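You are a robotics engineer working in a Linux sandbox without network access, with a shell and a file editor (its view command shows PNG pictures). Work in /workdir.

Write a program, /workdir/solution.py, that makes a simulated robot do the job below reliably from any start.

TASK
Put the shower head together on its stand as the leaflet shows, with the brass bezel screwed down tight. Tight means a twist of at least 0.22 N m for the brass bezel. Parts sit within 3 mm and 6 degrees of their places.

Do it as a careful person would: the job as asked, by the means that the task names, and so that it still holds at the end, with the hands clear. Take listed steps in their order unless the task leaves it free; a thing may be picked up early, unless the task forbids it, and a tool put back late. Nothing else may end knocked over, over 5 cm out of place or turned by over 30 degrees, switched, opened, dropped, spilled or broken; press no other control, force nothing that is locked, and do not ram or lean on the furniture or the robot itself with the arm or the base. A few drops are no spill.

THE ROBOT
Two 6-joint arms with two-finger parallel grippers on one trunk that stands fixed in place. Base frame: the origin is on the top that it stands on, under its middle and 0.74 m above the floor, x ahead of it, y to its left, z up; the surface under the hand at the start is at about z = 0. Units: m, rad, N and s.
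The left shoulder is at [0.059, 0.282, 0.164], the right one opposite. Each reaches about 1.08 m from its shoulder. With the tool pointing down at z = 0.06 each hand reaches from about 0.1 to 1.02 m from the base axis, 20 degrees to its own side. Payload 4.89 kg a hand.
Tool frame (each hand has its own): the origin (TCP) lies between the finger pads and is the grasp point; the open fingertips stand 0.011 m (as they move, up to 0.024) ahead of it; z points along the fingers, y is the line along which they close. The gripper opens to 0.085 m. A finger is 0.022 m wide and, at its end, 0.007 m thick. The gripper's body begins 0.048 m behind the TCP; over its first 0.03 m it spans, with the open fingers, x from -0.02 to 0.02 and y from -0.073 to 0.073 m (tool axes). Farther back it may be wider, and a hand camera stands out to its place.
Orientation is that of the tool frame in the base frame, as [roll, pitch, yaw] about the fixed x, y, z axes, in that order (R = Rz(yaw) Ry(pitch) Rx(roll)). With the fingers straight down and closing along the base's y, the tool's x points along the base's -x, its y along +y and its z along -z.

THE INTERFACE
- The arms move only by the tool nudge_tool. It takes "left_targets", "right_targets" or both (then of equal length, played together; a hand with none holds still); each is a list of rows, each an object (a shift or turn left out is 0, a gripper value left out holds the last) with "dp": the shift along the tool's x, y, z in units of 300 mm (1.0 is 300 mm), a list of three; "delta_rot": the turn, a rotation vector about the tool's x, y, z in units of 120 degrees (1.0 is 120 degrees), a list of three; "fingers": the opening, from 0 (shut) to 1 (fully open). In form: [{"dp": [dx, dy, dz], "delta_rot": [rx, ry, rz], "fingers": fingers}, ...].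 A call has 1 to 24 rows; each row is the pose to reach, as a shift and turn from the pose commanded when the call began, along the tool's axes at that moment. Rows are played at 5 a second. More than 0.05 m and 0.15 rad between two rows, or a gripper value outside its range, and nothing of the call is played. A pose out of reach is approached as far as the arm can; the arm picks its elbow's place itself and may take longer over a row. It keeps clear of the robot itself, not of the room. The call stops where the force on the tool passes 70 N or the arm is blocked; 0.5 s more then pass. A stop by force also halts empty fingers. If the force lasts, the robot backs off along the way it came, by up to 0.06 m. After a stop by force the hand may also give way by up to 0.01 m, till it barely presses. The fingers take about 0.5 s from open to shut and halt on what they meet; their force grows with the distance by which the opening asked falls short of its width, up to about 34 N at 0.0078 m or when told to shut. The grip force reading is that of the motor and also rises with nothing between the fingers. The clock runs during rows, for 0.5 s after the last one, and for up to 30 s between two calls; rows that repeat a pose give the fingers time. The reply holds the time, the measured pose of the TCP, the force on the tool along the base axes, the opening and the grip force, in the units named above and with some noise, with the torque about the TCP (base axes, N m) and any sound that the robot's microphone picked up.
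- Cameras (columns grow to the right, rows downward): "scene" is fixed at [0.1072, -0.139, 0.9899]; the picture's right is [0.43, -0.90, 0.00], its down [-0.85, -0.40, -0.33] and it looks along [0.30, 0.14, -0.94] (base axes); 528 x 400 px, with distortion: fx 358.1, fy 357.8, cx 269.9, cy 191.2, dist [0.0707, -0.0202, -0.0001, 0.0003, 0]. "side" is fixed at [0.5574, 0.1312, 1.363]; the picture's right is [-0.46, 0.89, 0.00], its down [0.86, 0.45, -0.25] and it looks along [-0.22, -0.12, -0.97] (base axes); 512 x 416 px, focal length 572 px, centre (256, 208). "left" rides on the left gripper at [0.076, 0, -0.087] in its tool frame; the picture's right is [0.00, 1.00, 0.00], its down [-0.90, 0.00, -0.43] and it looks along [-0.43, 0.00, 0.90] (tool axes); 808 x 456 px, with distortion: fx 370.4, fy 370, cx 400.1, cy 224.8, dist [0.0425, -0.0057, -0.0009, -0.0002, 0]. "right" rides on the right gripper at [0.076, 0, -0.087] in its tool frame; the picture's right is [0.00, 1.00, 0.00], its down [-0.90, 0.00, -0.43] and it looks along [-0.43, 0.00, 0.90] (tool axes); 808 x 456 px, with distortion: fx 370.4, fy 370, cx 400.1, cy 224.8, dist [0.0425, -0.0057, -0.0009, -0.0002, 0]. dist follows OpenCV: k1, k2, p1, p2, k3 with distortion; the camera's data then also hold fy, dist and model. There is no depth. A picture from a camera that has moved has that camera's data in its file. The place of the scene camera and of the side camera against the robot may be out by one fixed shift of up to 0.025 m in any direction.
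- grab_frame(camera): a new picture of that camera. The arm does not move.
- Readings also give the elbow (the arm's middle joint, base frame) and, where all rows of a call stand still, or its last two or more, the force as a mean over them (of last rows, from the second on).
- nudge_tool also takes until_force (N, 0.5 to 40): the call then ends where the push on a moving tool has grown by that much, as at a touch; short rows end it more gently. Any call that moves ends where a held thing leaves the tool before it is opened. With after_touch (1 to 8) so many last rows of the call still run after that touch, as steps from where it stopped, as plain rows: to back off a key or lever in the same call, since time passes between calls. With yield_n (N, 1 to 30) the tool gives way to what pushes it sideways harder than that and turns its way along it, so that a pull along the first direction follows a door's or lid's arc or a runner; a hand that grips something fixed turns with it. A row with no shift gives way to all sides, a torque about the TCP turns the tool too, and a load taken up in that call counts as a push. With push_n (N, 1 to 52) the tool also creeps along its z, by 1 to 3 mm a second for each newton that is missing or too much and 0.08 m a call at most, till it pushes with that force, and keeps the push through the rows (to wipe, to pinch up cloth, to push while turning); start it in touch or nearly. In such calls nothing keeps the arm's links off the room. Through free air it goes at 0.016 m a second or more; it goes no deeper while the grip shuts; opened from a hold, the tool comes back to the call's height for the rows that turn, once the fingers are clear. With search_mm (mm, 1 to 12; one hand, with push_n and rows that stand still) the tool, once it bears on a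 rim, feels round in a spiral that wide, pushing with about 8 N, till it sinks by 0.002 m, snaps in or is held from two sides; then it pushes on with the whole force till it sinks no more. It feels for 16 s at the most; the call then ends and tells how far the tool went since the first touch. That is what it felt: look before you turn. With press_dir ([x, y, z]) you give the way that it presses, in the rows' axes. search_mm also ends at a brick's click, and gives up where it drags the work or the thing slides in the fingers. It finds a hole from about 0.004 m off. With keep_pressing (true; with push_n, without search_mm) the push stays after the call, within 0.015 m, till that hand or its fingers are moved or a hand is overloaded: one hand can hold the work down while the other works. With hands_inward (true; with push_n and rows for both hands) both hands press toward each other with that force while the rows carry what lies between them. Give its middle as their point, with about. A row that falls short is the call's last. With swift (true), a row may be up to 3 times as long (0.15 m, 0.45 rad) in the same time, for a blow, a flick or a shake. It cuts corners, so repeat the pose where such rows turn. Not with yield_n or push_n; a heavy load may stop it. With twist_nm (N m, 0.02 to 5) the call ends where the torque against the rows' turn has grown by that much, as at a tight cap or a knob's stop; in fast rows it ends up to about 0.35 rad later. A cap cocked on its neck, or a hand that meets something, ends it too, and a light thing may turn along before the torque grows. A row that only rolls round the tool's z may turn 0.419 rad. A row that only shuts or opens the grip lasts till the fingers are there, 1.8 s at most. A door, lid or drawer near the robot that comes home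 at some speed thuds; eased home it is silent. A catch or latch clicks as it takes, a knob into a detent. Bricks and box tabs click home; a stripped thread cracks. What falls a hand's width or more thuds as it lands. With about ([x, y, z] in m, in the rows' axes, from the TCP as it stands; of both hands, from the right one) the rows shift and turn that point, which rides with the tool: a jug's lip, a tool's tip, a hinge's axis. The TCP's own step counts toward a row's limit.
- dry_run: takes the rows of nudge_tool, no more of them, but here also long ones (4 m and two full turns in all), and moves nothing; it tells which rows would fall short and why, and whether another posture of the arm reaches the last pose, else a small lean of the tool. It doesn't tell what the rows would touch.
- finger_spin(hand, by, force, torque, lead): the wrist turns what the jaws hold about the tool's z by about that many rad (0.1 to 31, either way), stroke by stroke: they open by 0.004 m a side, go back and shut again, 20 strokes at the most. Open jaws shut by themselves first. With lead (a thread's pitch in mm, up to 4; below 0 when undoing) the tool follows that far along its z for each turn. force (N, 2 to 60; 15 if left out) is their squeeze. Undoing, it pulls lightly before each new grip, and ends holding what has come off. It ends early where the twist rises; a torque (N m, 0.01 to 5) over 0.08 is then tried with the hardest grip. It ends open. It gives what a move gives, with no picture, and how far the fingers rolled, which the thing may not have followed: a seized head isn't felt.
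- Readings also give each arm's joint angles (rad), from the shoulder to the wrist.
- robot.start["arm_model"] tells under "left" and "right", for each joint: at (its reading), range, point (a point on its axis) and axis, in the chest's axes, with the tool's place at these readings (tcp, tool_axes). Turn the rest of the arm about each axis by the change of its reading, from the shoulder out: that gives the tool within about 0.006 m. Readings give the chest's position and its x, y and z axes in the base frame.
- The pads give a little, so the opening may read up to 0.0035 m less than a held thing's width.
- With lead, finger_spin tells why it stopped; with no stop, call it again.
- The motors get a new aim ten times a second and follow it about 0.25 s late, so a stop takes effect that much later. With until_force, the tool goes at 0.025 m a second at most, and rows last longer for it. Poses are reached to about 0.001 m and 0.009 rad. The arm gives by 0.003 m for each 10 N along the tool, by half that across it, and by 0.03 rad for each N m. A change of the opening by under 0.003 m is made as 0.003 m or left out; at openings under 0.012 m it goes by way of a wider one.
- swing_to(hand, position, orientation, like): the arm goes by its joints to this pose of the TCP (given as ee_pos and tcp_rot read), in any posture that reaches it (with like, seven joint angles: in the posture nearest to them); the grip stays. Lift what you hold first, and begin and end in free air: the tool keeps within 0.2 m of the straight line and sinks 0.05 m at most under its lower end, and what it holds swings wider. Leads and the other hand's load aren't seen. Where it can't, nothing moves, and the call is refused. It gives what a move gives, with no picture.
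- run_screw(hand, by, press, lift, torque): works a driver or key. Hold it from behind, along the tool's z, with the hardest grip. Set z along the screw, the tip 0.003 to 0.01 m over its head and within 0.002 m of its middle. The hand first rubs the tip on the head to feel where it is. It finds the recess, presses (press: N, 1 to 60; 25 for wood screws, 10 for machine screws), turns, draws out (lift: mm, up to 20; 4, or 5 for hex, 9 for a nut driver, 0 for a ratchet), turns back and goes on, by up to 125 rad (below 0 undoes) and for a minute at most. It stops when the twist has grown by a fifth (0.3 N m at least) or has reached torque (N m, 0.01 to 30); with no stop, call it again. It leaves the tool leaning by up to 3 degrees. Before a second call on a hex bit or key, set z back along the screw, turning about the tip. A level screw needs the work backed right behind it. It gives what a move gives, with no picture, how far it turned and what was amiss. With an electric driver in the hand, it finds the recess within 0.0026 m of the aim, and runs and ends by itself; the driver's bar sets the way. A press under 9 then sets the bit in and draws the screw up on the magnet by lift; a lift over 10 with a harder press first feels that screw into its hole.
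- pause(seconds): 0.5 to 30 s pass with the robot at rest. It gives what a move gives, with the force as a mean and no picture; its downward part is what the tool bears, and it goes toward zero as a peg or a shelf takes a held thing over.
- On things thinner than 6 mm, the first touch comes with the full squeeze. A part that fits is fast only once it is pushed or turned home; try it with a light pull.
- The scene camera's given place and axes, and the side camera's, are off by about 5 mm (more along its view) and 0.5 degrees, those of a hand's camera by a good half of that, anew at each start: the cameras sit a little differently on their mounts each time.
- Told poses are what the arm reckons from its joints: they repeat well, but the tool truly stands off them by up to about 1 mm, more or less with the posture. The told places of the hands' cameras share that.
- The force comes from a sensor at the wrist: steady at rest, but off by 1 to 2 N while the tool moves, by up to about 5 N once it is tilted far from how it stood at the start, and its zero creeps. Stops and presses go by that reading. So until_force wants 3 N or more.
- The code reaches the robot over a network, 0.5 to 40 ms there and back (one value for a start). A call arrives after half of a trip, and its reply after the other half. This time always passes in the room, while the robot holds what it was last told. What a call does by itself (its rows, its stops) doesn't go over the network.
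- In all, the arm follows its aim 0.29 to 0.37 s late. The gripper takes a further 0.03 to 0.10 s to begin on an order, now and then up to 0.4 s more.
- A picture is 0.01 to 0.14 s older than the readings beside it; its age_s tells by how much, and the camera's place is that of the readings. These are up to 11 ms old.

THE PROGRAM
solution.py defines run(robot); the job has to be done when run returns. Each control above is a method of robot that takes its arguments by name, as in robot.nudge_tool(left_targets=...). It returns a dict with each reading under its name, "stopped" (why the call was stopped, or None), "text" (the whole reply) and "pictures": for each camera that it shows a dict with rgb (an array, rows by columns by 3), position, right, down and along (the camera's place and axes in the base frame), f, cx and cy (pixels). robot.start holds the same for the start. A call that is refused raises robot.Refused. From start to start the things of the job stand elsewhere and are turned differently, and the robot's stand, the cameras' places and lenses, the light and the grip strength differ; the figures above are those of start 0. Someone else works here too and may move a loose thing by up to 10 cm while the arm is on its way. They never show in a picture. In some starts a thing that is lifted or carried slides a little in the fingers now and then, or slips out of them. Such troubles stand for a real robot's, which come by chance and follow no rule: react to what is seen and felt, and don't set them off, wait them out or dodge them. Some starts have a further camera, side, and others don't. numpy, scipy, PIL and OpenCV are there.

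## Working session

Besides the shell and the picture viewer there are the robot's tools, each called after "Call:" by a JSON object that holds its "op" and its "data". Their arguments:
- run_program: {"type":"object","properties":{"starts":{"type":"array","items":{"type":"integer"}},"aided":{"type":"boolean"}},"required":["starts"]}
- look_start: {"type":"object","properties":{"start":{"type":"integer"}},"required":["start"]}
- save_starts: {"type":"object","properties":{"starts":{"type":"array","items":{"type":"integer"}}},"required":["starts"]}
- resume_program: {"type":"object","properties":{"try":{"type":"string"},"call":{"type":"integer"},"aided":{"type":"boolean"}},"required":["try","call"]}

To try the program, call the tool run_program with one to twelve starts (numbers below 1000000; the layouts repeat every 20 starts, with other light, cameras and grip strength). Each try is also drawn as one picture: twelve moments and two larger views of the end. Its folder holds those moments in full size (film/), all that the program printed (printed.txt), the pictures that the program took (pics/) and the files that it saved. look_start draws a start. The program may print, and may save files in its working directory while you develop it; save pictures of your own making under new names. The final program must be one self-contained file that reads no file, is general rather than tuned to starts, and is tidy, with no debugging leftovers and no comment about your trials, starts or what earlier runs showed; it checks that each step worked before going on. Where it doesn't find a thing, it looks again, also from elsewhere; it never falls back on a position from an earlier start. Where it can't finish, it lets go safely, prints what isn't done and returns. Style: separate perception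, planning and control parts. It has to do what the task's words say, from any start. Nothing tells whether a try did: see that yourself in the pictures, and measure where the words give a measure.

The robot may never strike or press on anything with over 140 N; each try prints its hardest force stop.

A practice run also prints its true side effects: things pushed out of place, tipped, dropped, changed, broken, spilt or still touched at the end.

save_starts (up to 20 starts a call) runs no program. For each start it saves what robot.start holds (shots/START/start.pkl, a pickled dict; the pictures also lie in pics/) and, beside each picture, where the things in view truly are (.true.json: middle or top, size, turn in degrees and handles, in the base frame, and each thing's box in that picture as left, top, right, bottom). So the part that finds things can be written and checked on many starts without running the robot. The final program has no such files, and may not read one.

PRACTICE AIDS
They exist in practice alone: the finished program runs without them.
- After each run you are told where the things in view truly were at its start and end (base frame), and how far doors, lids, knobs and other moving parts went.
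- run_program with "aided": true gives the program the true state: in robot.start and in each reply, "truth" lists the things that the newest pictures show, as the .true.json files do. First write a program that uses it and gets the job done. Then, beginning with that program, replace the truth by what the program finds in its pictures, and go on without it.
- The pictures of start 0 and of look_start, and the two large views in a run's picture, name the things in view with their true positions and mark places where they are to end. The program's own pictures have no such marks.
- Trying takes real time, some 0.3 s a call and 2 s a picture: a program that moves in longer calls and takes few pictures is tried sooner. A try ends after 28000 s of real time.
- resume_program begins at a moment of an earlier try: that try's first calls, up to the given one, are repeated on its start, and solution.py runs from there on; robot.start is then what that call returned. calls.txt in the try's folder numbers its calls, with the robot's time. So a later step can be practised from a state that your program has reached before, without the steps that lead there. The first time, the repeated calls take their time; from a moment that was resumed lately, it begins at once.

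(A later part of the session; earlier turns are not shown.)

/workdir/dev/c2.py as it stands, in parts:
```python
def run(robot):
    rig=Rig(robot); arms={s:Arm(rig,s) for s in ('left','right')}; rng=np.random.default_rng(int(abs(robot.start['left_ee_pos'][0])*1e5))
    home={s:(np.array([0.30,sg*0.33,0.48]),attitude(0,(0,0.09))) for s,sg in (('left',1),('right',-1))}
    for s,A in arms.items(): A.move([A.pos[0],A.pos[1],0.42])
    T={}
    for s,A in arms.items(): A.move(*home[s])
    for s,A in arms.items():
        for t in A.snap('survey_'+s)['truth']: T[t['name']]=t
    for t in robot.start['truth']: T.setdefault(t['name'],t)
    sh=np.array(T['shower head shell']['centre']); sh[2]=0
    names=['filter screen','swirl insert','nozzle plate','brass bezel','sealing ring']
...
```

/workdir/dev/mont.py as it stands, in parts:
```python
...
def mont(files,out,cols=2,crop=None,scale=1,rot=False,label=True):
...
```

Call:
{"op": "run_program", "data": {"starts": [100,101,102,103,104,105,106,107,108,109], "aided": true}}

```text
start 100: the program ran to its end; ended at 82 s after 66 calls; force stops 0; side effects: none; picture: runs/027_start100/film.png
truly, at the start (base frame, m): filter screen middle [0.386, 0.235, 0.019], turned 125.0 degrees; swirl insert middle [0.469, 0.013, 0.018], turned -111.0 degrees; nozzle plate middle [0.386, 0.151, 0.018], turned 136.0 degrees; sealing ring middle [0.315, -0.24, 0.021], turned -90.0 degrees; brass bezel middle [0.459, -0.13, 0.018], turned -89.0 degrees; shower head leaflet middle [0.657, -0.076, 0.133], turned -95.0 degrees; shower head shell middle [0.335, -0.035, 0.062], turned -90.0 degrees
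truly, at the end (base frame, m): filter screen middle [0.386, 0.235, 0.019], turned 125.0 degrees; swirl insert middle [0.469, 0.013, 0.018], turned -111.0 degrees; nozzle plate middle [0.386, 0.151, 0.018], turned 136.0 degrees; sealing ring middle [0.315, -0.24, 0.021], turned -90.0 degrees; brass bezel middle [0.459, -0.13, 0.018], turned -89.0 degrees

start 101: the program crashed; ended at 7 s after 6 calls; force stops 0; side effects: none; picture: runs/027_start101/film.png
truly, at the start (base frame, m): filter screen middle [0.222, 0.153, 0.019], turned 153.0 degrees; swirl insert middle [0.474, -0.098, 0.018], turned 103.0 degrees; nozzle plate middle [0.499, 0.096, 0.018], turned -142.0 degrees; sealing ring middle [0.315, -0.19, 0.021], turned -90.0 degrees; brass bezel middle [0.483, -0.192, 0.018], turned 136.0 degrees; shower head leaflet middle [0.668, 0.014, 0.133], turned -92.0 degrees
truly, at the end (base frame, m): filter screen middle [0.222, 0.153, 0.019], turned 153.0 degrees; swirl insert middle [0.474, -0.098, 0.018], turned 103.0 degrees; nozzle plate middle [0.499, 0.096, 0.018], turned -142.0 degrees; sealing ring middle [0.315, -0.19, 0.021], turned -90.0 degrees; brass bezel middle [0.483, -0.192, 0.018], turned 136.0 degrees
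Traceback (most recent call last):
  File "solution.py", line 57, in run
    sh=np.array(T['shower head shell']['centre']); sh[2]=0
                ~^^^^^^^^^^^^^^^^^^^^^
KeyError: 'shower head shell'

start 102: the program ran to its end; ended at 71 s after 66 calls; force stops 0; side effects: none; picture: runs/027_start102/film.png
truly, at the start (base frame, m): filter screen middle [0.273, 0.098, 0.019], turned -88.0 degrees; swirl insert middle [0.376, -0.158, 0.018], turned 45.0 degrees; nozzle plate middle [0.493, -0.002, 0.018], turned 51.0 degrees; sealing ring middle [0.315, -0.24, 0.021], turned -90.0 degrees; brass bezel middle [0.44, -0.25, 0.018], turned -90.0 degrees; shower head leaflet middle [0.657, -0.054, 0.133], turned -87.0 degrees; shower head shell middle [0.335, -0.035, 0.062], turned -90.0 degrees; shower head board middle [0.37, -0.035, 0.011], turned -90.0 degrees
truly, at the end (base frame, m): filter screen middle [0.273, 0.098, 0.019], turned -88.0 degrees; swirl insert middle [0.376, -0.158, 0.018], turned 45.0 degrees; nozzle plate middle [0.493, -0.002, 0.018], turned 51.0 degrees; sealing ring middle [0.315, -0.24, 0.021], turned -90.0 degrees; brass bezel middle [0.44, -0.25, 0.018], turned -90.0 degrees

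start 103: the program crashed; ended at 7 s after 6 calls; force stops 0; side effects: none; picture: runs/027_start103/film.png
truly, at the start (base frame, m): filter screen middle [0.177, 0.182, 0.019], turned 45.0 degrees; swirl insert middle [0.436, -0.001, 0.018], turned 161.0 degrees; nozzle plate middle [0.395, 0.173, 0.018], turned -61.0 degrees; sealing ring middle [0.265, -0.19, 0.021], turned -90.0 degrees; brass bezel middle [0.372, -0.132, 0.018], turned 155.0 degrees; shower head leaflet middle [0.621, -0.026, 0.133], turned -89.0 degrees
truly, at the end (base frame, m): filter screen middle [0.177, 0.182, 0.019], turned 45.0 degrees; swirl insert middle [0.436, -0.001, 0.018], turned 161.0 degrees; nozzle plate middle [0.395, 0.173, 0.018], turned -61.0 degrees; sealing ring middle [0.265, -0.19, 0.021], turned -90.0 degrees; brass bezel middle [0.372, -0.132, 0.018], turned 155.0 degrees
Traceback (most recent call last):
  File "solution.py", line 57, in run
    sh=np.array(T['shower head shell']['centre']); sh[2]=0
                ~^^^^^^^^^^^^^^^^^^^^^
KeyError: 'shower head shell'

start 104: the program crashed; ended at 7 s after 6 calls; force stops 0; side effects: none; picture: runs/027_start104/film.png
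truly, at the start (base frame, m): filter screen middle [0.268, 0.19, 0.019], turned 76.0 degrees; swirl insert middle [0.496, -0.047, 0.018], turned 43.0 degrees; nozzle plate middle [0.406, 0.207, 0.018], turned -21.0 degrees; sealing ring middle [0.315, -0.19, 0.021], turned -90.0 degrees; brass bezel middle [0.49, -0.159, 0.018], turned 122.0 degrees; shower head leaflet middle [0.657, -0.024, 0.133], turned -91.0 degrees
truly, at the end (base frame, m): filter screen middle [0.268, 0.19, 0.019], turned 76.0 degrees; swirl insert middle [0.496, -0.047, 0.018], turned 43.0 degrees; nozzle plate middle [0.406, 0.207, 0.018], turned -21.0 degrees; sealing ring middle [0.315, -0.19, 0.021], turned -90.0 degrees; brass bezel middle [0.49, -0.159, 0.018], turned 122.0 degrees
Traceback (most recent call last):
  File "solution.py", line 57, in run
    sh=np.array(T['shower head shell']['centre']); sh[2]=0
                ~^^^^^^^^^^^^^^^^^^^^^
KeyError: 'shower head shell'

start 105: the program ran to its end; ended at 73 s after 66 calls; force stops 0; side effects: none; picture: runs/027_start105/film.png
truly, at the start (base frame, m): filter screen middle [0.264, 0.188, 0.019], turned -31.0 degrees; swirl insert middle [0.494, 0.076, 0.018], turned -18.0 degrees; nozzle plate middle [0.404, 0.175, 0.018], turned 171.0 degrees; sealing ring middle [0.315, -0.24, 0.021], turned -90.0 degrees; brass bezel middle [0.41, -0.249, 0.018], turned 99.0 degrees; shower head leaflet middle [0.657, -0.046, 0.133], turned -92.0 degrees; shower head shell middle [0.335, -0.035, 0.062], turned -90.0 degrees; shower head board middle [0.37, -0.035, 0.011], turned -90.0 degrees
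truly, at the end (base frame, m): filter screen middle [0.264, 0.188, 0.019], turned -31.0 degrees; swirl insert middle [0.494, 0.076, 0.018], turned -18.0 degrees; nozzle plate middle [0.404, 0.175, 0.018], turned 171.0 degrees; sealing ring middle [0.315, -0.24, 0.021], turned -90.0 degrees; brass bezel middle [0.41, -0.249, 0.018], turned 99.0 degrees

start 106: the program ran to its end; ended at 74 s after 66 calls; force stops 0; side effects: none; picture: runs/027_start106/film.png
truly, at the start (base frame, m): filter screen middle [0.234, 0.138, 0.019], turned 143.0 degrees; swirl insert middle [0.509, -0.002, 0.018], turned -170.0 degrees; nozzle plate middle [0.356, 0.202, 0.018], turned -118.0 degrees; sealing ring middle [0.315, -0.19, 0.021], turned -90.0 degrees; brass bezel middle [0.432, -0.152, 0.018], turned 165.0 degrees; shower head leaflet middle [0.666, 0.031, 0.133], turned -90.0 degrees; shower head shell middle [0.335, 0.015, 0.062], turned -90.0 degrees; shower head board middle [0.37, 0.015, 0.011], turned -90.0 degrees
truly, at the end (base frame, m): filter screen middle [0.234, 0.138, 0.019], turned 143.0 degrees; swirl insert middle [0.509, -0.002, 0.018], turned -170.0 degrees; nozzle plate middle [0.356, 0.202, 0.018], turned -118.0 degrees; sealing ring middle [0.315, -0.19, 0.021], turned -90.0 degrees; brass bezel middle [0.432, -0.152, 0.018], turned 165.0 degrees

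start 107: the program ran to its end; ended at 74 s after 66 calls; force stops 0; side effects: none; picture: runs/027_start107/film.png
truly, at the start (base frame, m): filter screen middle [0.226, 0.061, 0.019], turned -77.0 degrees; swirl insert middle [0.494, 0.018, 0.018], turned 27.0 degrees; nozzle plate middle [0.346, 0.148, 0.018], turned 150.0 degrees; sealing ring middle [0.315, -0.19, 0.021], turned -90.0 degrees; brass bezel middle [0.467, -0.127, 0.018], turned -97.0 degrees; shower head leaflet middle [0.65, -0.093, 0.133], turned -91.0 degrees; shower head shell middle [0.335, 0.015, 0.062], turned -90.0 degrees; shower head board middle [0.37, 0.015, 0.011], turned -90.0 degrees
truly, at the end (base frame, m): filter screen middle [0.226, 0.061, 0.019], turned -77.0 degrees; swirl insert middle [0.494, 0.018, 0.018], turned 27.0 degrees; nozzle plate middle [0.346, 0.148, 0.018], turned 150.0 degrees; sealing ring middle [0.315, -0.19, 0.021], turned -90.0 degrees; brass bezel middle [0.467, -0.127, 0.018], turned -97.0 degrees

start 108: the program ran to its end; ended at 77 s after 66 calls; force stops 0; side effects: none; picture: runs/027_start108/film.png
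truly, at the start (base frame, m): filter screen middle [0.252, -0.149, 0.019], turned 33.0 degrees; swirl insert middle [0.453, -0.065, 0.018], turned 154.0 degrees; nozzle plate middle [0.485, 0.035, 0.018], turned -178.0 degrees; sealing ring middle [0.315, -0.24, 0.021], turned -90.0 degrees; brass bezel middle [0.444, -0.227, 0.018], turned 14.0 degrees; shower head leaflet middle [0.636, 0.001, 0.133], turned -90.0 degrees; shower head shell middle [0.335, -0.035, 0.062], turned -90.0 degrees; shower head board middle [0.37, -0.035, 0.011], turned -90.0 degrees
truly, at the end (base frame, m): filter screen middle [0.252, -0.149, 0.019], turned 33.0 degrees; swirl insert middle [0.453, -0.065, 0.018], turned 154.0 degrees; nozzle plate middle [0.485, 0.035, 0.018], turned -178.0 degrees; sealing ring middle [0.315, -0.24, 0.021], turned -90.0 degrees; brass bezel middle [0.444, -0.227, 0.018], turned 14.0 degrees

start 109: the program ran to its end; ended at 79 s after 66 calls; force stops 0; side effects: none; picture: runs/027_start109/film.png
truly, at the start (base frame, m): filter screen middle [0.242, 0.027, 0.019], turned -16.0 degrees; swirl insert middle [0.452, -0.047, 0.018], turned 53.0 degrees; nozzle plate middle [0.471, -0.243, 0.018], turned -137.0 degrees; sealing ring middle [0.315, -0.29, 0.021], turned -90.0 degrees; brass bezel middle [0.35, -0.21, 0.018], turned 179.0 degrees; shower head leaflet middle [0.661, -0.005, 0.133], turned -87.0 degrees; shower head shell middle [0.335, -0.085, 0.062], turned -90.0 degrees; shower head board middle [0.37, -0.085, 0.011], turned -90.0 degrees
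truly, at the end (base frame, m): filter screen middle [0.242, 0.027, 0.019], turned -16.0 degrees; swirl insert middle [0.452, -0.047, 0.018], turned 53.0 degrees; nozzle plate middle [0.471, -0.243, 0.018], turned -137.0 degrees; sealing ring middle [0.315, -0.29, 0.021], turned -90.0 degrees; brass bezel middle [0.35, -0.21, 0.018], turned 179.0 degrees
```

```bash
cd /workdir && cat > dev/pk.py <<'EOF'
import pickle,cv2,numpy as np,glob
def load(f):
    d=pickle.load(open(f,'rb'))
    if 'png' in d: d['rgb']=cv2.imdecode(d['png'],1)[...,::-1].copy()
    return d
EOF
python - <<'EOF'
import sys; sys.path.insert(0,'dev')
from pk import *; from mont import mont
fs=['runs/026_start11/survey_left','runs/026_start11/survey_right','runs/027_start101/survey_left','runs/027_start101/survey_right','runs/026_start18/high_left','runs/027_start105/high_right']
mont([load(f+'.pkl')['rgb'][...,::-1] for f in fs],'/tmp/m.png',2)
EOF
```

```text
(no output)
```

View /tmp/m.png

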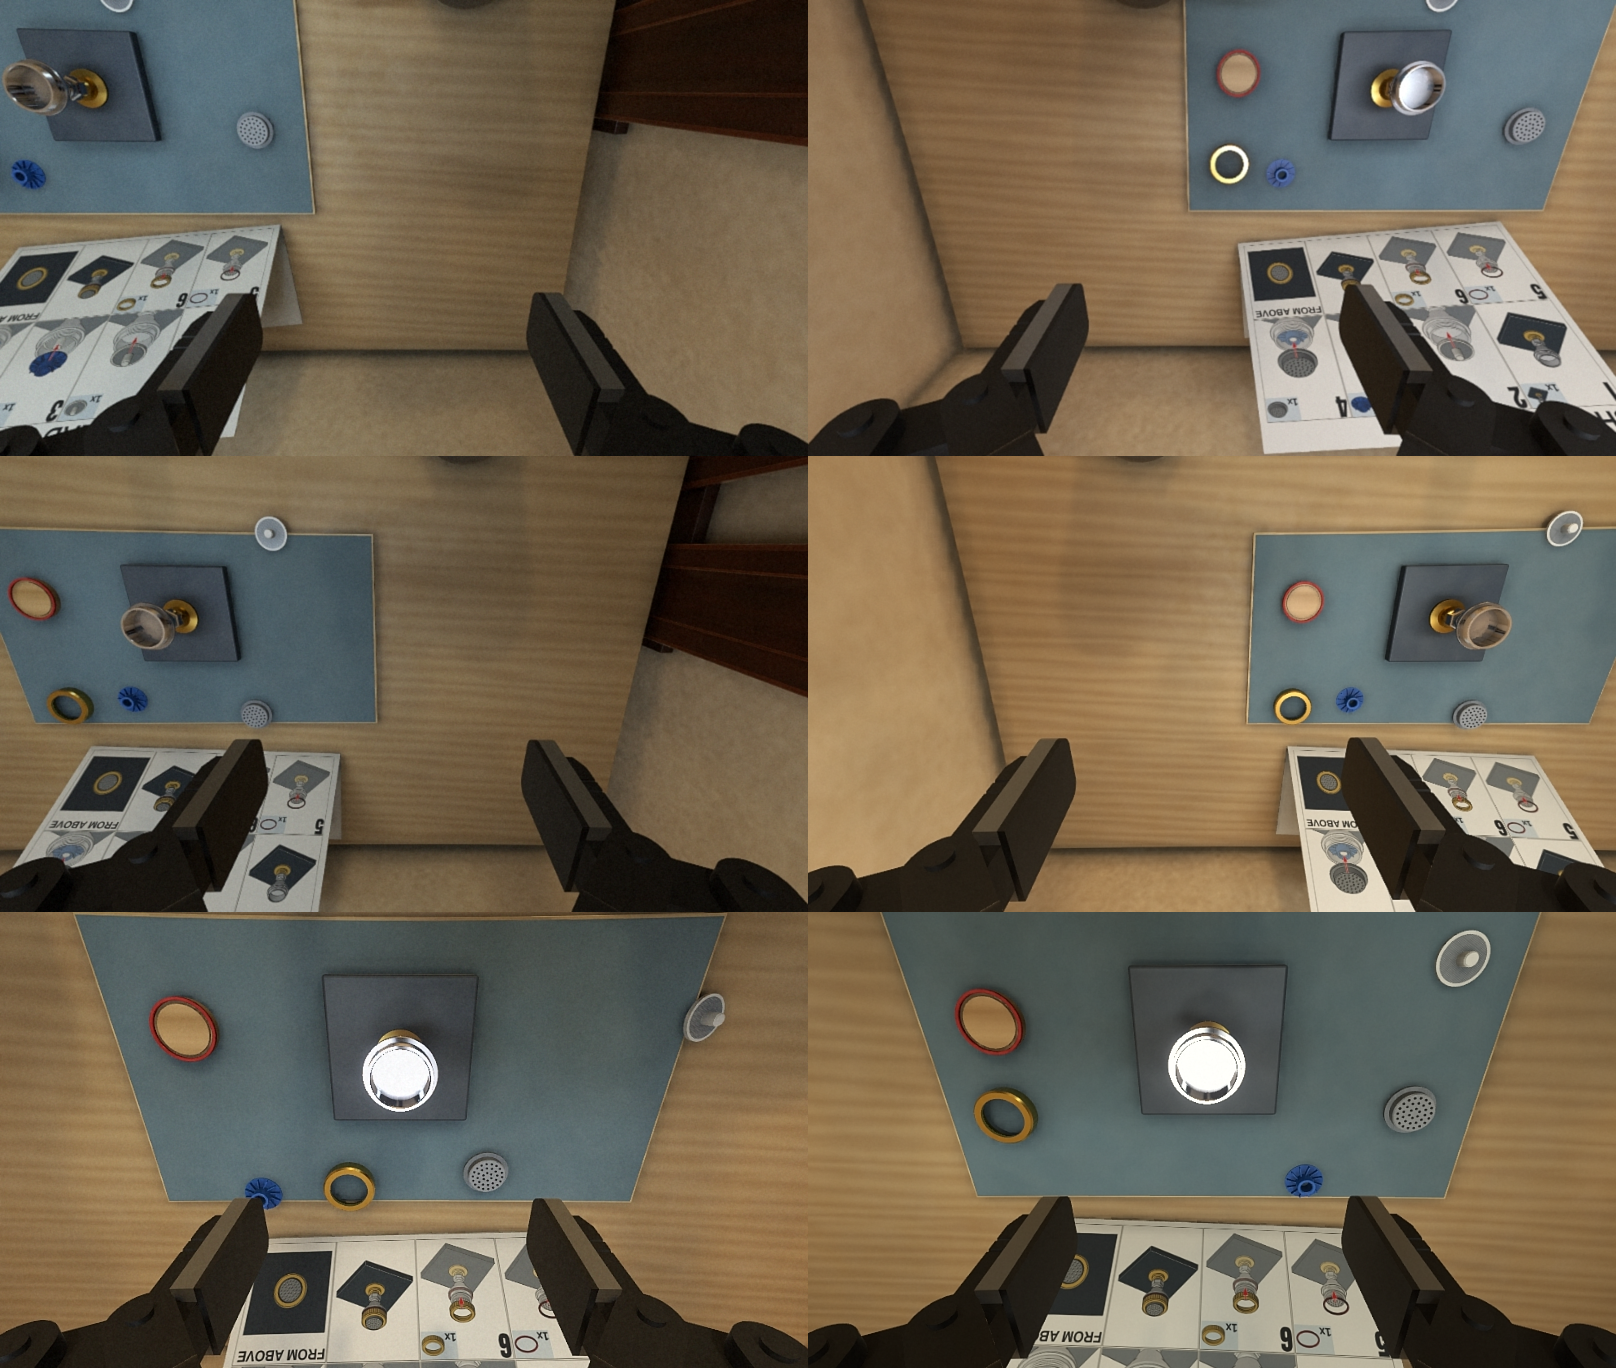

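```bash
cd /workdir && sed -i "s/sh=np.array(T\['shower head shell'\]\['centre'\]); sh\[2\]=0/sh=np.array(T['sealing ring']['centre'])+[0.02,0.205,0]; sh[2]=0/; s/np.array(\[0.30,sg\*0.33,0.48\]),attitude(0,(0,0.09))/np.array([0.285,sg*0.33,0.52]),attitude(0,(0,0.11))/" dev/c2.py && cat dev/lib1.py dev/c2.py > solution.py
```

```text
(no output)
```

Call:
{"op": "run_program", "data": {"starts": [110,112,113,114,115,116,117,119,121,123,124,131], "aided": true}}

```text
start 110: the program ran to its end; ended at 76 s after 66 calls; force stops 0; side effects: none; picture: runs/028_start110/film.png
truly, at the start (base frame, m): filter screen middle [0.259, 0.234, 0.019], turned 100.0 degrees; swirl insert middle [0.392, -0.136, 0.018], turned -96.0 degrees; nozzle plate middle [0.405, 0.208, 0.018], turned -64.0 degrees; sealing ring middle [0.265, -0.14, 0.021], turned -90.0 degrees; brass bezel middle [0.448, 0.021, 0.018], turned -14.0 degrees; shower head leaflet middle [0.604, 0.082, 0.133], turned -90.0 degrees; shower head board middle [0.32, 0.065, 0.011], turned -90.0 degrees
truly, at the end (base frame, m): filter screen middle [0.259, 0.234, 0.019], turned 100.0 degrees; swirl insert middle [0.392, -0.136, 0.018], turned -96.0 degrees; nozzle plate middle [0.405, 0.208, 0.018], turned -64.0 degrees; sealing ring middle [0.265, -0.14, 0.021], turned -90.0 degrees; brass bezel middle [0.448, 0.021, 0.018], turned -14.0 degrees

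start 112: the program ran to its end; ended at 80 s after 62 calls; force stops 0; side effects: none; picture: runs/028_start112/film.png
truly, at the start (base frame, m): filter screen middle [0.189, 0.088, 0.019], turned 78.0 degrees; swirl insert middle [0.379, 0.022, 0.018], turned 63.0 degrees; nozzle plate middle [0.38, -0.119, 0.018], turned 29.0 degrees; sealing ring middle [0.215, -0.29, 0.021], turned -90.0 degrees; brass bezel middle [0.225, -0.21, 0.018], turned -74.0 degrees; shower head leaflet middle [0.554, -0.05, 0.133], turned -85.0 degrees
truly, at the end (base frame, m): filter screen middle [0.189, 0.088, 0.019], turned 78.0 degrees; swirl insert middle [0.379, 0.022, 0.018], turned 63.0 degrees; nozzle plate middle [0.38, -0.119, 0.018], turned 29.0 degrees; sealing ring middle [0.215, -0.29, 0.021], turned -90.0 degrees; brass bezel middle [0.225, -0.21, 0.018], turned -74.0 degrees

start 113: the program ran to its end; ended at 81 s after 66 calls; force stops 0; side effects: none; picture: runs/028_start113/film.png
truly, at the start (base frame, m): filter screen middle [0.158, 0.046, 0.019], turned -179.0 degrees; swirl insert middle [0.402, -0.205, 0.018], turned -76.0 degrees; nozzle plate middle [0.356, -0.081, 0.018], turned 27.0 degrees; sealing ring middle [0.215, -0.29, 0.021], turned -90.0 degrees; brass bezel middle [0.31, -0.298, 0.018], turned -19.0 degrees; shower head leaflet middle [0.557, -0.188, 0.133], turned -85.0 degrees; shower head shell middle [0.235, -0.085, 0.062], turned -90.0 degrees; shower head board middle [0.27, -0.085, 0.011], turned -90.0 degrees
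truly, at the end (base frame, m): filter screen middle [0.158, 0.046, 0.019], turned -179.0 degrees; swirl insert middle [0.402, -0.205, 0.018], turned -76.0 degrees; nozzle plate middle [0.356, -0.081, 0.018], turned 27.0 degrees; sealing ring middle [0.215, -0.29, 0.021], turned -90.0 degrees; brass bezel middle [0.31, -0.298, 0.018], turned -19.0 degrees

start 114: the program ran to its end; ended at 76 s after 66 calls; force stops 0; side effects: none; picture: runs/028_start114/film.png
truly, at the start (base frame, m): filter screen middle [0.294, 0.207, 0.019], turned -3.0 degrees; swirl insert middle [0.481, 0.095, 0.018], turned 138.0 degrees; nozzle plate middle [0.473, 0.284, 0.018], turned -63.0 degrees; sealing ring middle [0.315, -0.14, 0.021], turned -90.0 degrees; brass bezel middle [0.404, -0.138, 0.018], turned 132.0 degrees; shower head leaflet middle [0.672, 0.152, 0.133], turned -91.0 degrees; shower head shell middle [0.335, 0.065, 0.062], turned -90.0 degrees; shower head board middle [0.37, 0.065, 0.011], turned -90.0 degrees
truly, at the end (base frame, m): filter screen middle [0.294, 0.207, 0.019], turned -3.0 degrees; swirl insert middle [0.481, 0.095, 0.018], turned 138.0 degrees; nozzle plate middle [0.473, 0.284, 0.018], turned -63.0 degrees; sealing ring middle [0.315, -0.14, 0.021], turned -90.0 degrees; brass bezel middle [0.404, -0.138, 0.018], turned 132.0 degrees

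start 115: the program ran to its end; ended at 79 s after 66 calls; force stops 0; side effects: none; picture: runs/028_start115/film.png
truly, at the start (base frame, m): filter screen middle [0.263, 0.18, 0.019], turned -141.0 degrees; swirl insert middle [0.445, 0.189, 0.018], turned 3.0 degrees; nozzle plate middle [0.407, -0.019, 0.018], turned 156.0 degrees; sealing ring middle [0.265, -0.14, 0.021], turned -90.0 degrees; brass bezel middle [0.426, -0.139, 0.018], turned 80.0 degrees; shower head leaflet middle [0.603, 0.037, 0.133], turned -86.0 degrees; shower head shell middle [0.285, 0.065, 0.062], turned -90.0 degrees; shower head board middle [0.32, 0.065, 0.011], turned -90.0 degrees
truly, at the end (base frame, m): filter screen middle [0.263, 0.18, 0.019], turned -141.0 degrees; swirl insert middle [0.445, 0.189, 0.018], turned 3.0 degrees; nozzle plate middle [0.407, -0.019, 0.018], turned 156.0 degrees; sealing ring middle [0.265, -0.14, 0.021], turned -90.0 degrees; brass bezel middle [0.426, -0.139, 0.018], turned 80.0 degrees

start 116: the program ran to its end; ended at 78 s after 66 calls; force stops 0; side effects: none; picture: runs/028_start116/film.png
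truly, at the start (base frame, m): filter screen middle [0.395, 0.246, 0.019], turned -73.0 degrees; swirl insert middle [0.446, 0.099, 0.018], turned -73.0 degrees; nozzle plate middle [0.338, 0.135, 0.018], turned -11.0 degrees; sealing ring middle [0.315, -0.19, 0.021], turned -90.0 degrees; brass bezel middle [0.492, -0.028, 0.018], turned -48.0 degrees; shower head leaflet middle [0.674, 0.08, 0.133], turned -91.0 degrees; shower head shell middle [0.335, 0.015, 0.062], turned -90.0 degrees; shower head board middle [0.37, 0.015, 0.011], turned -90.0 degrees
truly, at the end (base frame, m): filter screen middle [0.395, 0.246, 0.019], turned -73.0 degrees; swirl insert middle [0.446, 0.099, 0.018], turned -73.0 degrees; nozzle plate middle [0.338, 0.135, 0.018], turned -11.0 degrees; sealing ring middle [0.315, -0.19, 0.021], turned -90.0 degrees; brass bezel middle [0.492, -0.028, 0.018], turned -48.0 degrees

start 117: the program ran to its end; ended at 75 s after 66 calls; force stops 0; side effects: none; picture: runs/028_start117/film.png
truly, at the start (base frame, m): filter screen middle [0.233, 0.171, 0.019], turned 115.0 degrees; swirl insert middle [0.361, 0.111, 0.018], turned 131.0 degrees; nozzle plate middle [0.485, 0.072, 0.018], turned 178.0 degrees; sealing ring middle [0.315, -0.24, 0.021], turned -90.0 degrees; brass bezel middle [0.495, -0.069, 0.018], turned 176.0 degrees; shower head leaflet middle [0.656, -0.072, 0.133], turned -94.0 degrees; shower head shell middle [0.335, -0.035, 0.062], turned -90.0 degrees; shower head board middle [0.37, -0.035, 0.011], turned -90.0 degrees
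truly, at the end (base frame, m): filter screen middle [0.233, 0.171, 0.019], turned 115.0 degrees; swirl insert middle [0.361, 0.111, 0.018], turned 131.0 degrees; nozzle plate middle [0.485, 0.072, 0.018], turned 178.0 degrees; sealing ring middle [0.315, -0.24, 0.021], turned -90.0 degrees; brass bezel middle [0.495, -0.069, 0.018], turned 176.0 degrees

start 119: the program ran to its end; ended at 82 s after 66 calls; force stops 0; side effects: none; picture: runs/028_start119/film.png
truly, at the start (base frame, m): filter screen middle [0.281, 0.192, 0.019], turned -38.0 degrees; swirl insert middle [0.315, 0.103, 0.018], turned -142.0 degrees; nozzle plate middle [0.407, -0.034, 0.018], turned -105.0 degrees; sealing ring middle [0.265, -0.24, 0.021], turned -90.0 degrees; brass bezel middle [0.392, -0.179, 0.018], turned -164.0 degrees; shower head leaflet middle [0.609, -0.125, 0.133], turned -89.0 degrees
truly, at the end (base frame, m): filter screen middle [0.281, 0.192, 0.019], turned -38.0 degrees; swirl insert middle [0.315, 0.103, 0.018], turned -142.0 degrees; nozzle plate middle [0.407, -0.034, 0.018], turned -105.0 degrees; sealing ring middle [0.265, -0.24, 0.021], turned -90.0 degrees; brass bezel middle [0.392, -0.179, 0.018], turned -164.0 degrees

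start 121: the program ran to its end; ended at 73 s after 66 calls; force stops 0; side effects: none; picture: runs/028_start121/film.png
truly, at the start (base frame, m): filter screen middle [0.222, 0.153, 0.019], turned 153.0 degrees; swirl insert middle [0.474, -0.098, 0.018], turned 103.0 degrees; nozzle plate middle [0.499, 0.096, 0.018], turned -142.0 degrees; sealing ring middle [0.315, -0.19, 0.021], turned -90.0 degrees; brass bezel middle [0.483, -0.192, 0.018], turned 136.0 degrees; shower head leaflet middle [0.668, 0.014, 0.133], turned -92.0 degrees; shower head shell middle [0.335, 0.015, 0.062], turned -90.0 degrees; shower head board middle [0.37, 0.015, 0.011], turned -90.0 degrees
truly, at the end (base frame, m): filter screen middle [0.222, 0.153, 0.019], turned 153.0 degrees; swirl insert middle [0.474, -0.098, 0.018], turned 103.0 degrees; nozzle plate middle [0.499, 0.096, 0.018], turned -142.0 degrees; sealing ring middle [0.315, -0.19, 0.021], turned -90.0 degrees; brass bezel middle [0.483, -0.192, 0.018], turned 136.0 degrees

start 123: the program ran to its end; ended at 83 s after 66 calls; force stops 0; side effects: none; picture: runs/028_start123/film.png
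truly, at the start (base frame, m): filter screen middle [0.177, 0.182, 0.019], turned 45.0 degrees; swirl insert middle [0.436, -0.001, 0.018], turned 161.0 degrees; nozzle plate middle [0.395, 0.173, 0.018], turned -61.0 degrees; sealing ring middle [0.265, -0.19, 0.021], turned -90.0 degrees; brass bezel middle [0.372, -0.132, 0.018], turned 155.0 degrees; shower head leaflet middle [0.621, -0.026, 0.133], turned -89.0 degrees; shower head board middle [0.32, 0.015, 0.011], turned -90.0 degrees; shower head shell middle [0.285, 0.015, 0.062], turned -90.0 degrees
truly, at the end (base frame, m): filter screen middle [0.177, 0.182, 0.019], turned 45.0 degrees; swirl insert middle [0.436, -0.001, 0.018], turned 161.0 degrees; nozzle plate middle [0.395, 0.173, 0.018], turned -61.0 degrees; sealing ring middle [0.265, -0.19, 0.021], turned -90.0 degrees; brass bezel middle [0.372, -0.132, 0.018], turned 155.0 degrees

start 124: the program ran to its end; ended at 73 s after 66 calls; force stops 0; side effects: none; picture: runs/028_start124/film.png
truly, at the start (base frame, m): filter screen middle [0.268, 0.19, 0.019], turned 76.0 degrees; swirl insert middle [0.496, -0.047, 0.018], turned 43.0 degrees; nozzle plate middle [0.406, 0.207, 0.018], turned -21.0 degrees; sealing ring middle [0.315, -0.19, 0.021], turned -90.0 degrees; brass bezel middle [0.49, -0.159, 0.018], turned 122.0 degrees; shower head leaflet middle [0.657, -0.024, 0.133], turned -91.0 degrees; shower head shell middle [0.335, 0.015, 0.062], turned -90.0 degrees; shower head board middle [0.37, 0.015, 0.011], turned -90.0 degrees
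truly, at the end (base frame, m): filter screen middle [0.268, 0.19, 0.019], turned 76.0 degrees; swirl insert middle [0.496, -0.047, 0.018], turned 43.0 degrees; nozzle plate middle [0.406, 0.207, 0.018], turned -21.0 degrees; sealing ring middle [0.315, -0.19, 0.021], turned -90.0 degrees; brass bezel middle [0.49, -0.159, 0.018], turned 122.0 degrees

start 131: the program ran to its end; ended at 74 s after 62 calls; force stops 0; side effects: none; picture: runs/028_start131/film.png
truly, at the start (base frame, m): filter screen middle [0.121, -0.03, 0.019], turned 146.0 degrees; swirl insert middle [0.356, -0.22, 0.018], turned 18.0 degrees; nozzle plate middle [0.289, 0.121, 0.018], turned -168.0 degrees; sealing ring middle [0.215, -0.29, 0.021], turned -90.0 degrees; brass bezel middle [0.34, -0.3, 0.018], turned -90.0 degrees; shower head leaflet middle [0.553, -0.064, 0.133], turned -85.0 degrees
truly, at the end (base frame, m): filter screen middle [0.121, -0.03, 0.019], turned 146.0 degrees; swirl insert middle [0.338, -0.141, 0.018], turned 18.0 degrees; nozzle plate middle [0.289, 0.121, 0.018], turned -168.0 degrees; sealing ring middle [0.215, -0.29, 0.021], turned -90.0 degrees; brass bezel middle [0.34, -0.3, 0.018], turned -90.0 degrees
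```

```bash
cd /workdir; ls; ls dev; ls runs | tail -40; cat dev/lib1.py
```

```text
dev
pics
runs
shots
solution.py
start0
c1.py
c2.py
e1.py
e10.py
e11.py
e12.py
e13.py
e14.py
e15.py
e16.py
e17.py
e2.py
e3.py
e4.py
e5.py
e6.py
e7.py
e8.py
e9.py
geo.py
lib0.py
lib1.py
mont.py
pk.py
010_start8
011_start2
012_start2
013_start2
014_start2
015_start8
016_start8
017_start8
018_start8
019_start8
020_start8
021_start8
022_start8
023_start8
024_start8
025_start8
026_start11
026_start18
027_start100
027_start101
027_start102
027_start103
027_start104
027_start105
027_start106
027_start107
027_start108
027_start109
028_start110
028_start112
028_start113
028_start114
028_start115
028_start116
028_start117
028_start119
028_start121
028_start123
028_start124
028_start131
import numpy as np, cv2, pickle, time
from scipy.spatial.transform import Rotation
np.set_printoptions(precision=4,suppress=True,linewidth=200)
UP=np.array([0,0,1.]); DOWN=np.diag([-1.,1.,-1.])
def turn(v): return Rotation.from_rotvec(v).as_matrix()
def attitude(yaw=0.,tilt=(0,0)): return turn([tilt[0],tilt[1],0])@turn(yaw*UP)@DOWN
def tilt_of(axis):
    v=np.cross(UP,axis); s=np.linalg.norm(v)
    return v[:2]*(np.arctan2(s,axis[2])/s if s>1e-9 else 1)
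def split(rot):
    tilt=tilt_of(-rot[:,2]); m=turn([-tilt[0],-tilt[1],0])@rot@DOWN
    return np.arctan2(m[1,0],m[0,0]),tilt
def between(a,b,step,astep):
    (p0,r0),(p1,r1)=a,b; y0,t0=split(r0); y1,t1=split(r1)
    n=max(1,int(np.ceil(max(np.linalg.norm(p1-p0)/step,(abs(y1-y0)+np.linalg.norm(t1-t0))/astep))))
    return [(p0+(p1-p0)*k,attitude(y0+(y1-y0)*k,t0+(t1-t0)*k)) for k in np.arange(1,n+1)/n]
def tip(w): return 0.011+np.sqrt(0.0575**2-(w/2-0.0055)**2)-0.044
class Rig:
    def __init__(s,robot): s.robot=robot; s.state=robot.start
class Arm:
    def __init__(s,rig,side): s.rig=rig; s.side=side
    def read(s,k): return np.array(s.rig.state[f'{s.side}_{k}'])
    @property
    def pos(s): return s.read('ee_pos')
    @property
    def rot(s): return Rotation.from_euler('xyz',s.read('tcp_rot')).as_matrix()
    def rows(s,poses):
        p0,r0=s.pos,s.rot
        return [{'dp':list(r0.T@(p-p0)/0.3),'delta_rot':list(Rotation.from_matrix(r0.T@r).as_rotvec()/np.radians(120))} for p,r in poses]
    def play(s,rows,**kw): s.rig.state=s.rig.robot.nudge_tool(**{s.side+'_targets':rows},**kw); return s.rig.state
    def move(s,p,r=None,step=0.047,**kw):
        p=np.array(p,float); r=s.rot if r is None else r
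        for _ in range(4):
            path=between((s.pos,s.rot),(p,r),step,0.14); s.play(s.rows(path[:24]),**kw)
            if len(path)<=24 or s.rig.state['stopped']: break
        if 'out of reach' in s.rig.state['text']: print('SHORT',s.side,p,[l for l in s.rig.state['text'].split('\n') if 'out of reach' in l]); return False
        return True
    def grip(s,w): return s.play([{'fingers':float(np.clip(w/0.085,0,1))}])
    def why_not(s,poses):
        path=[]; a=(s.pos,s.rot)
        for b in poses: path+=between(a,b,1.0,1.2); a=b
        r=s.rig.robot.dry_run(**{s.side+'_targets':s.rows(path)})
        return r.get(s.side+' hand would fall short'),r
    def snap(s,name,**extra):
        r=s.rig.robot.grab_frame(camera=s.side); d=dict(r['pictures'][s.side]); rgb=d.pop('rgb')
        d.update(tcp=s.pos,R=s.rot,truth=r.get('truth'),opening=s.read('opening'),side=s.side,png=cv2.imencode('.png',rgb[...,::-1])[1],**extra)
        pickle.dump(d,open(name+'.pkl','wb')); return d
```

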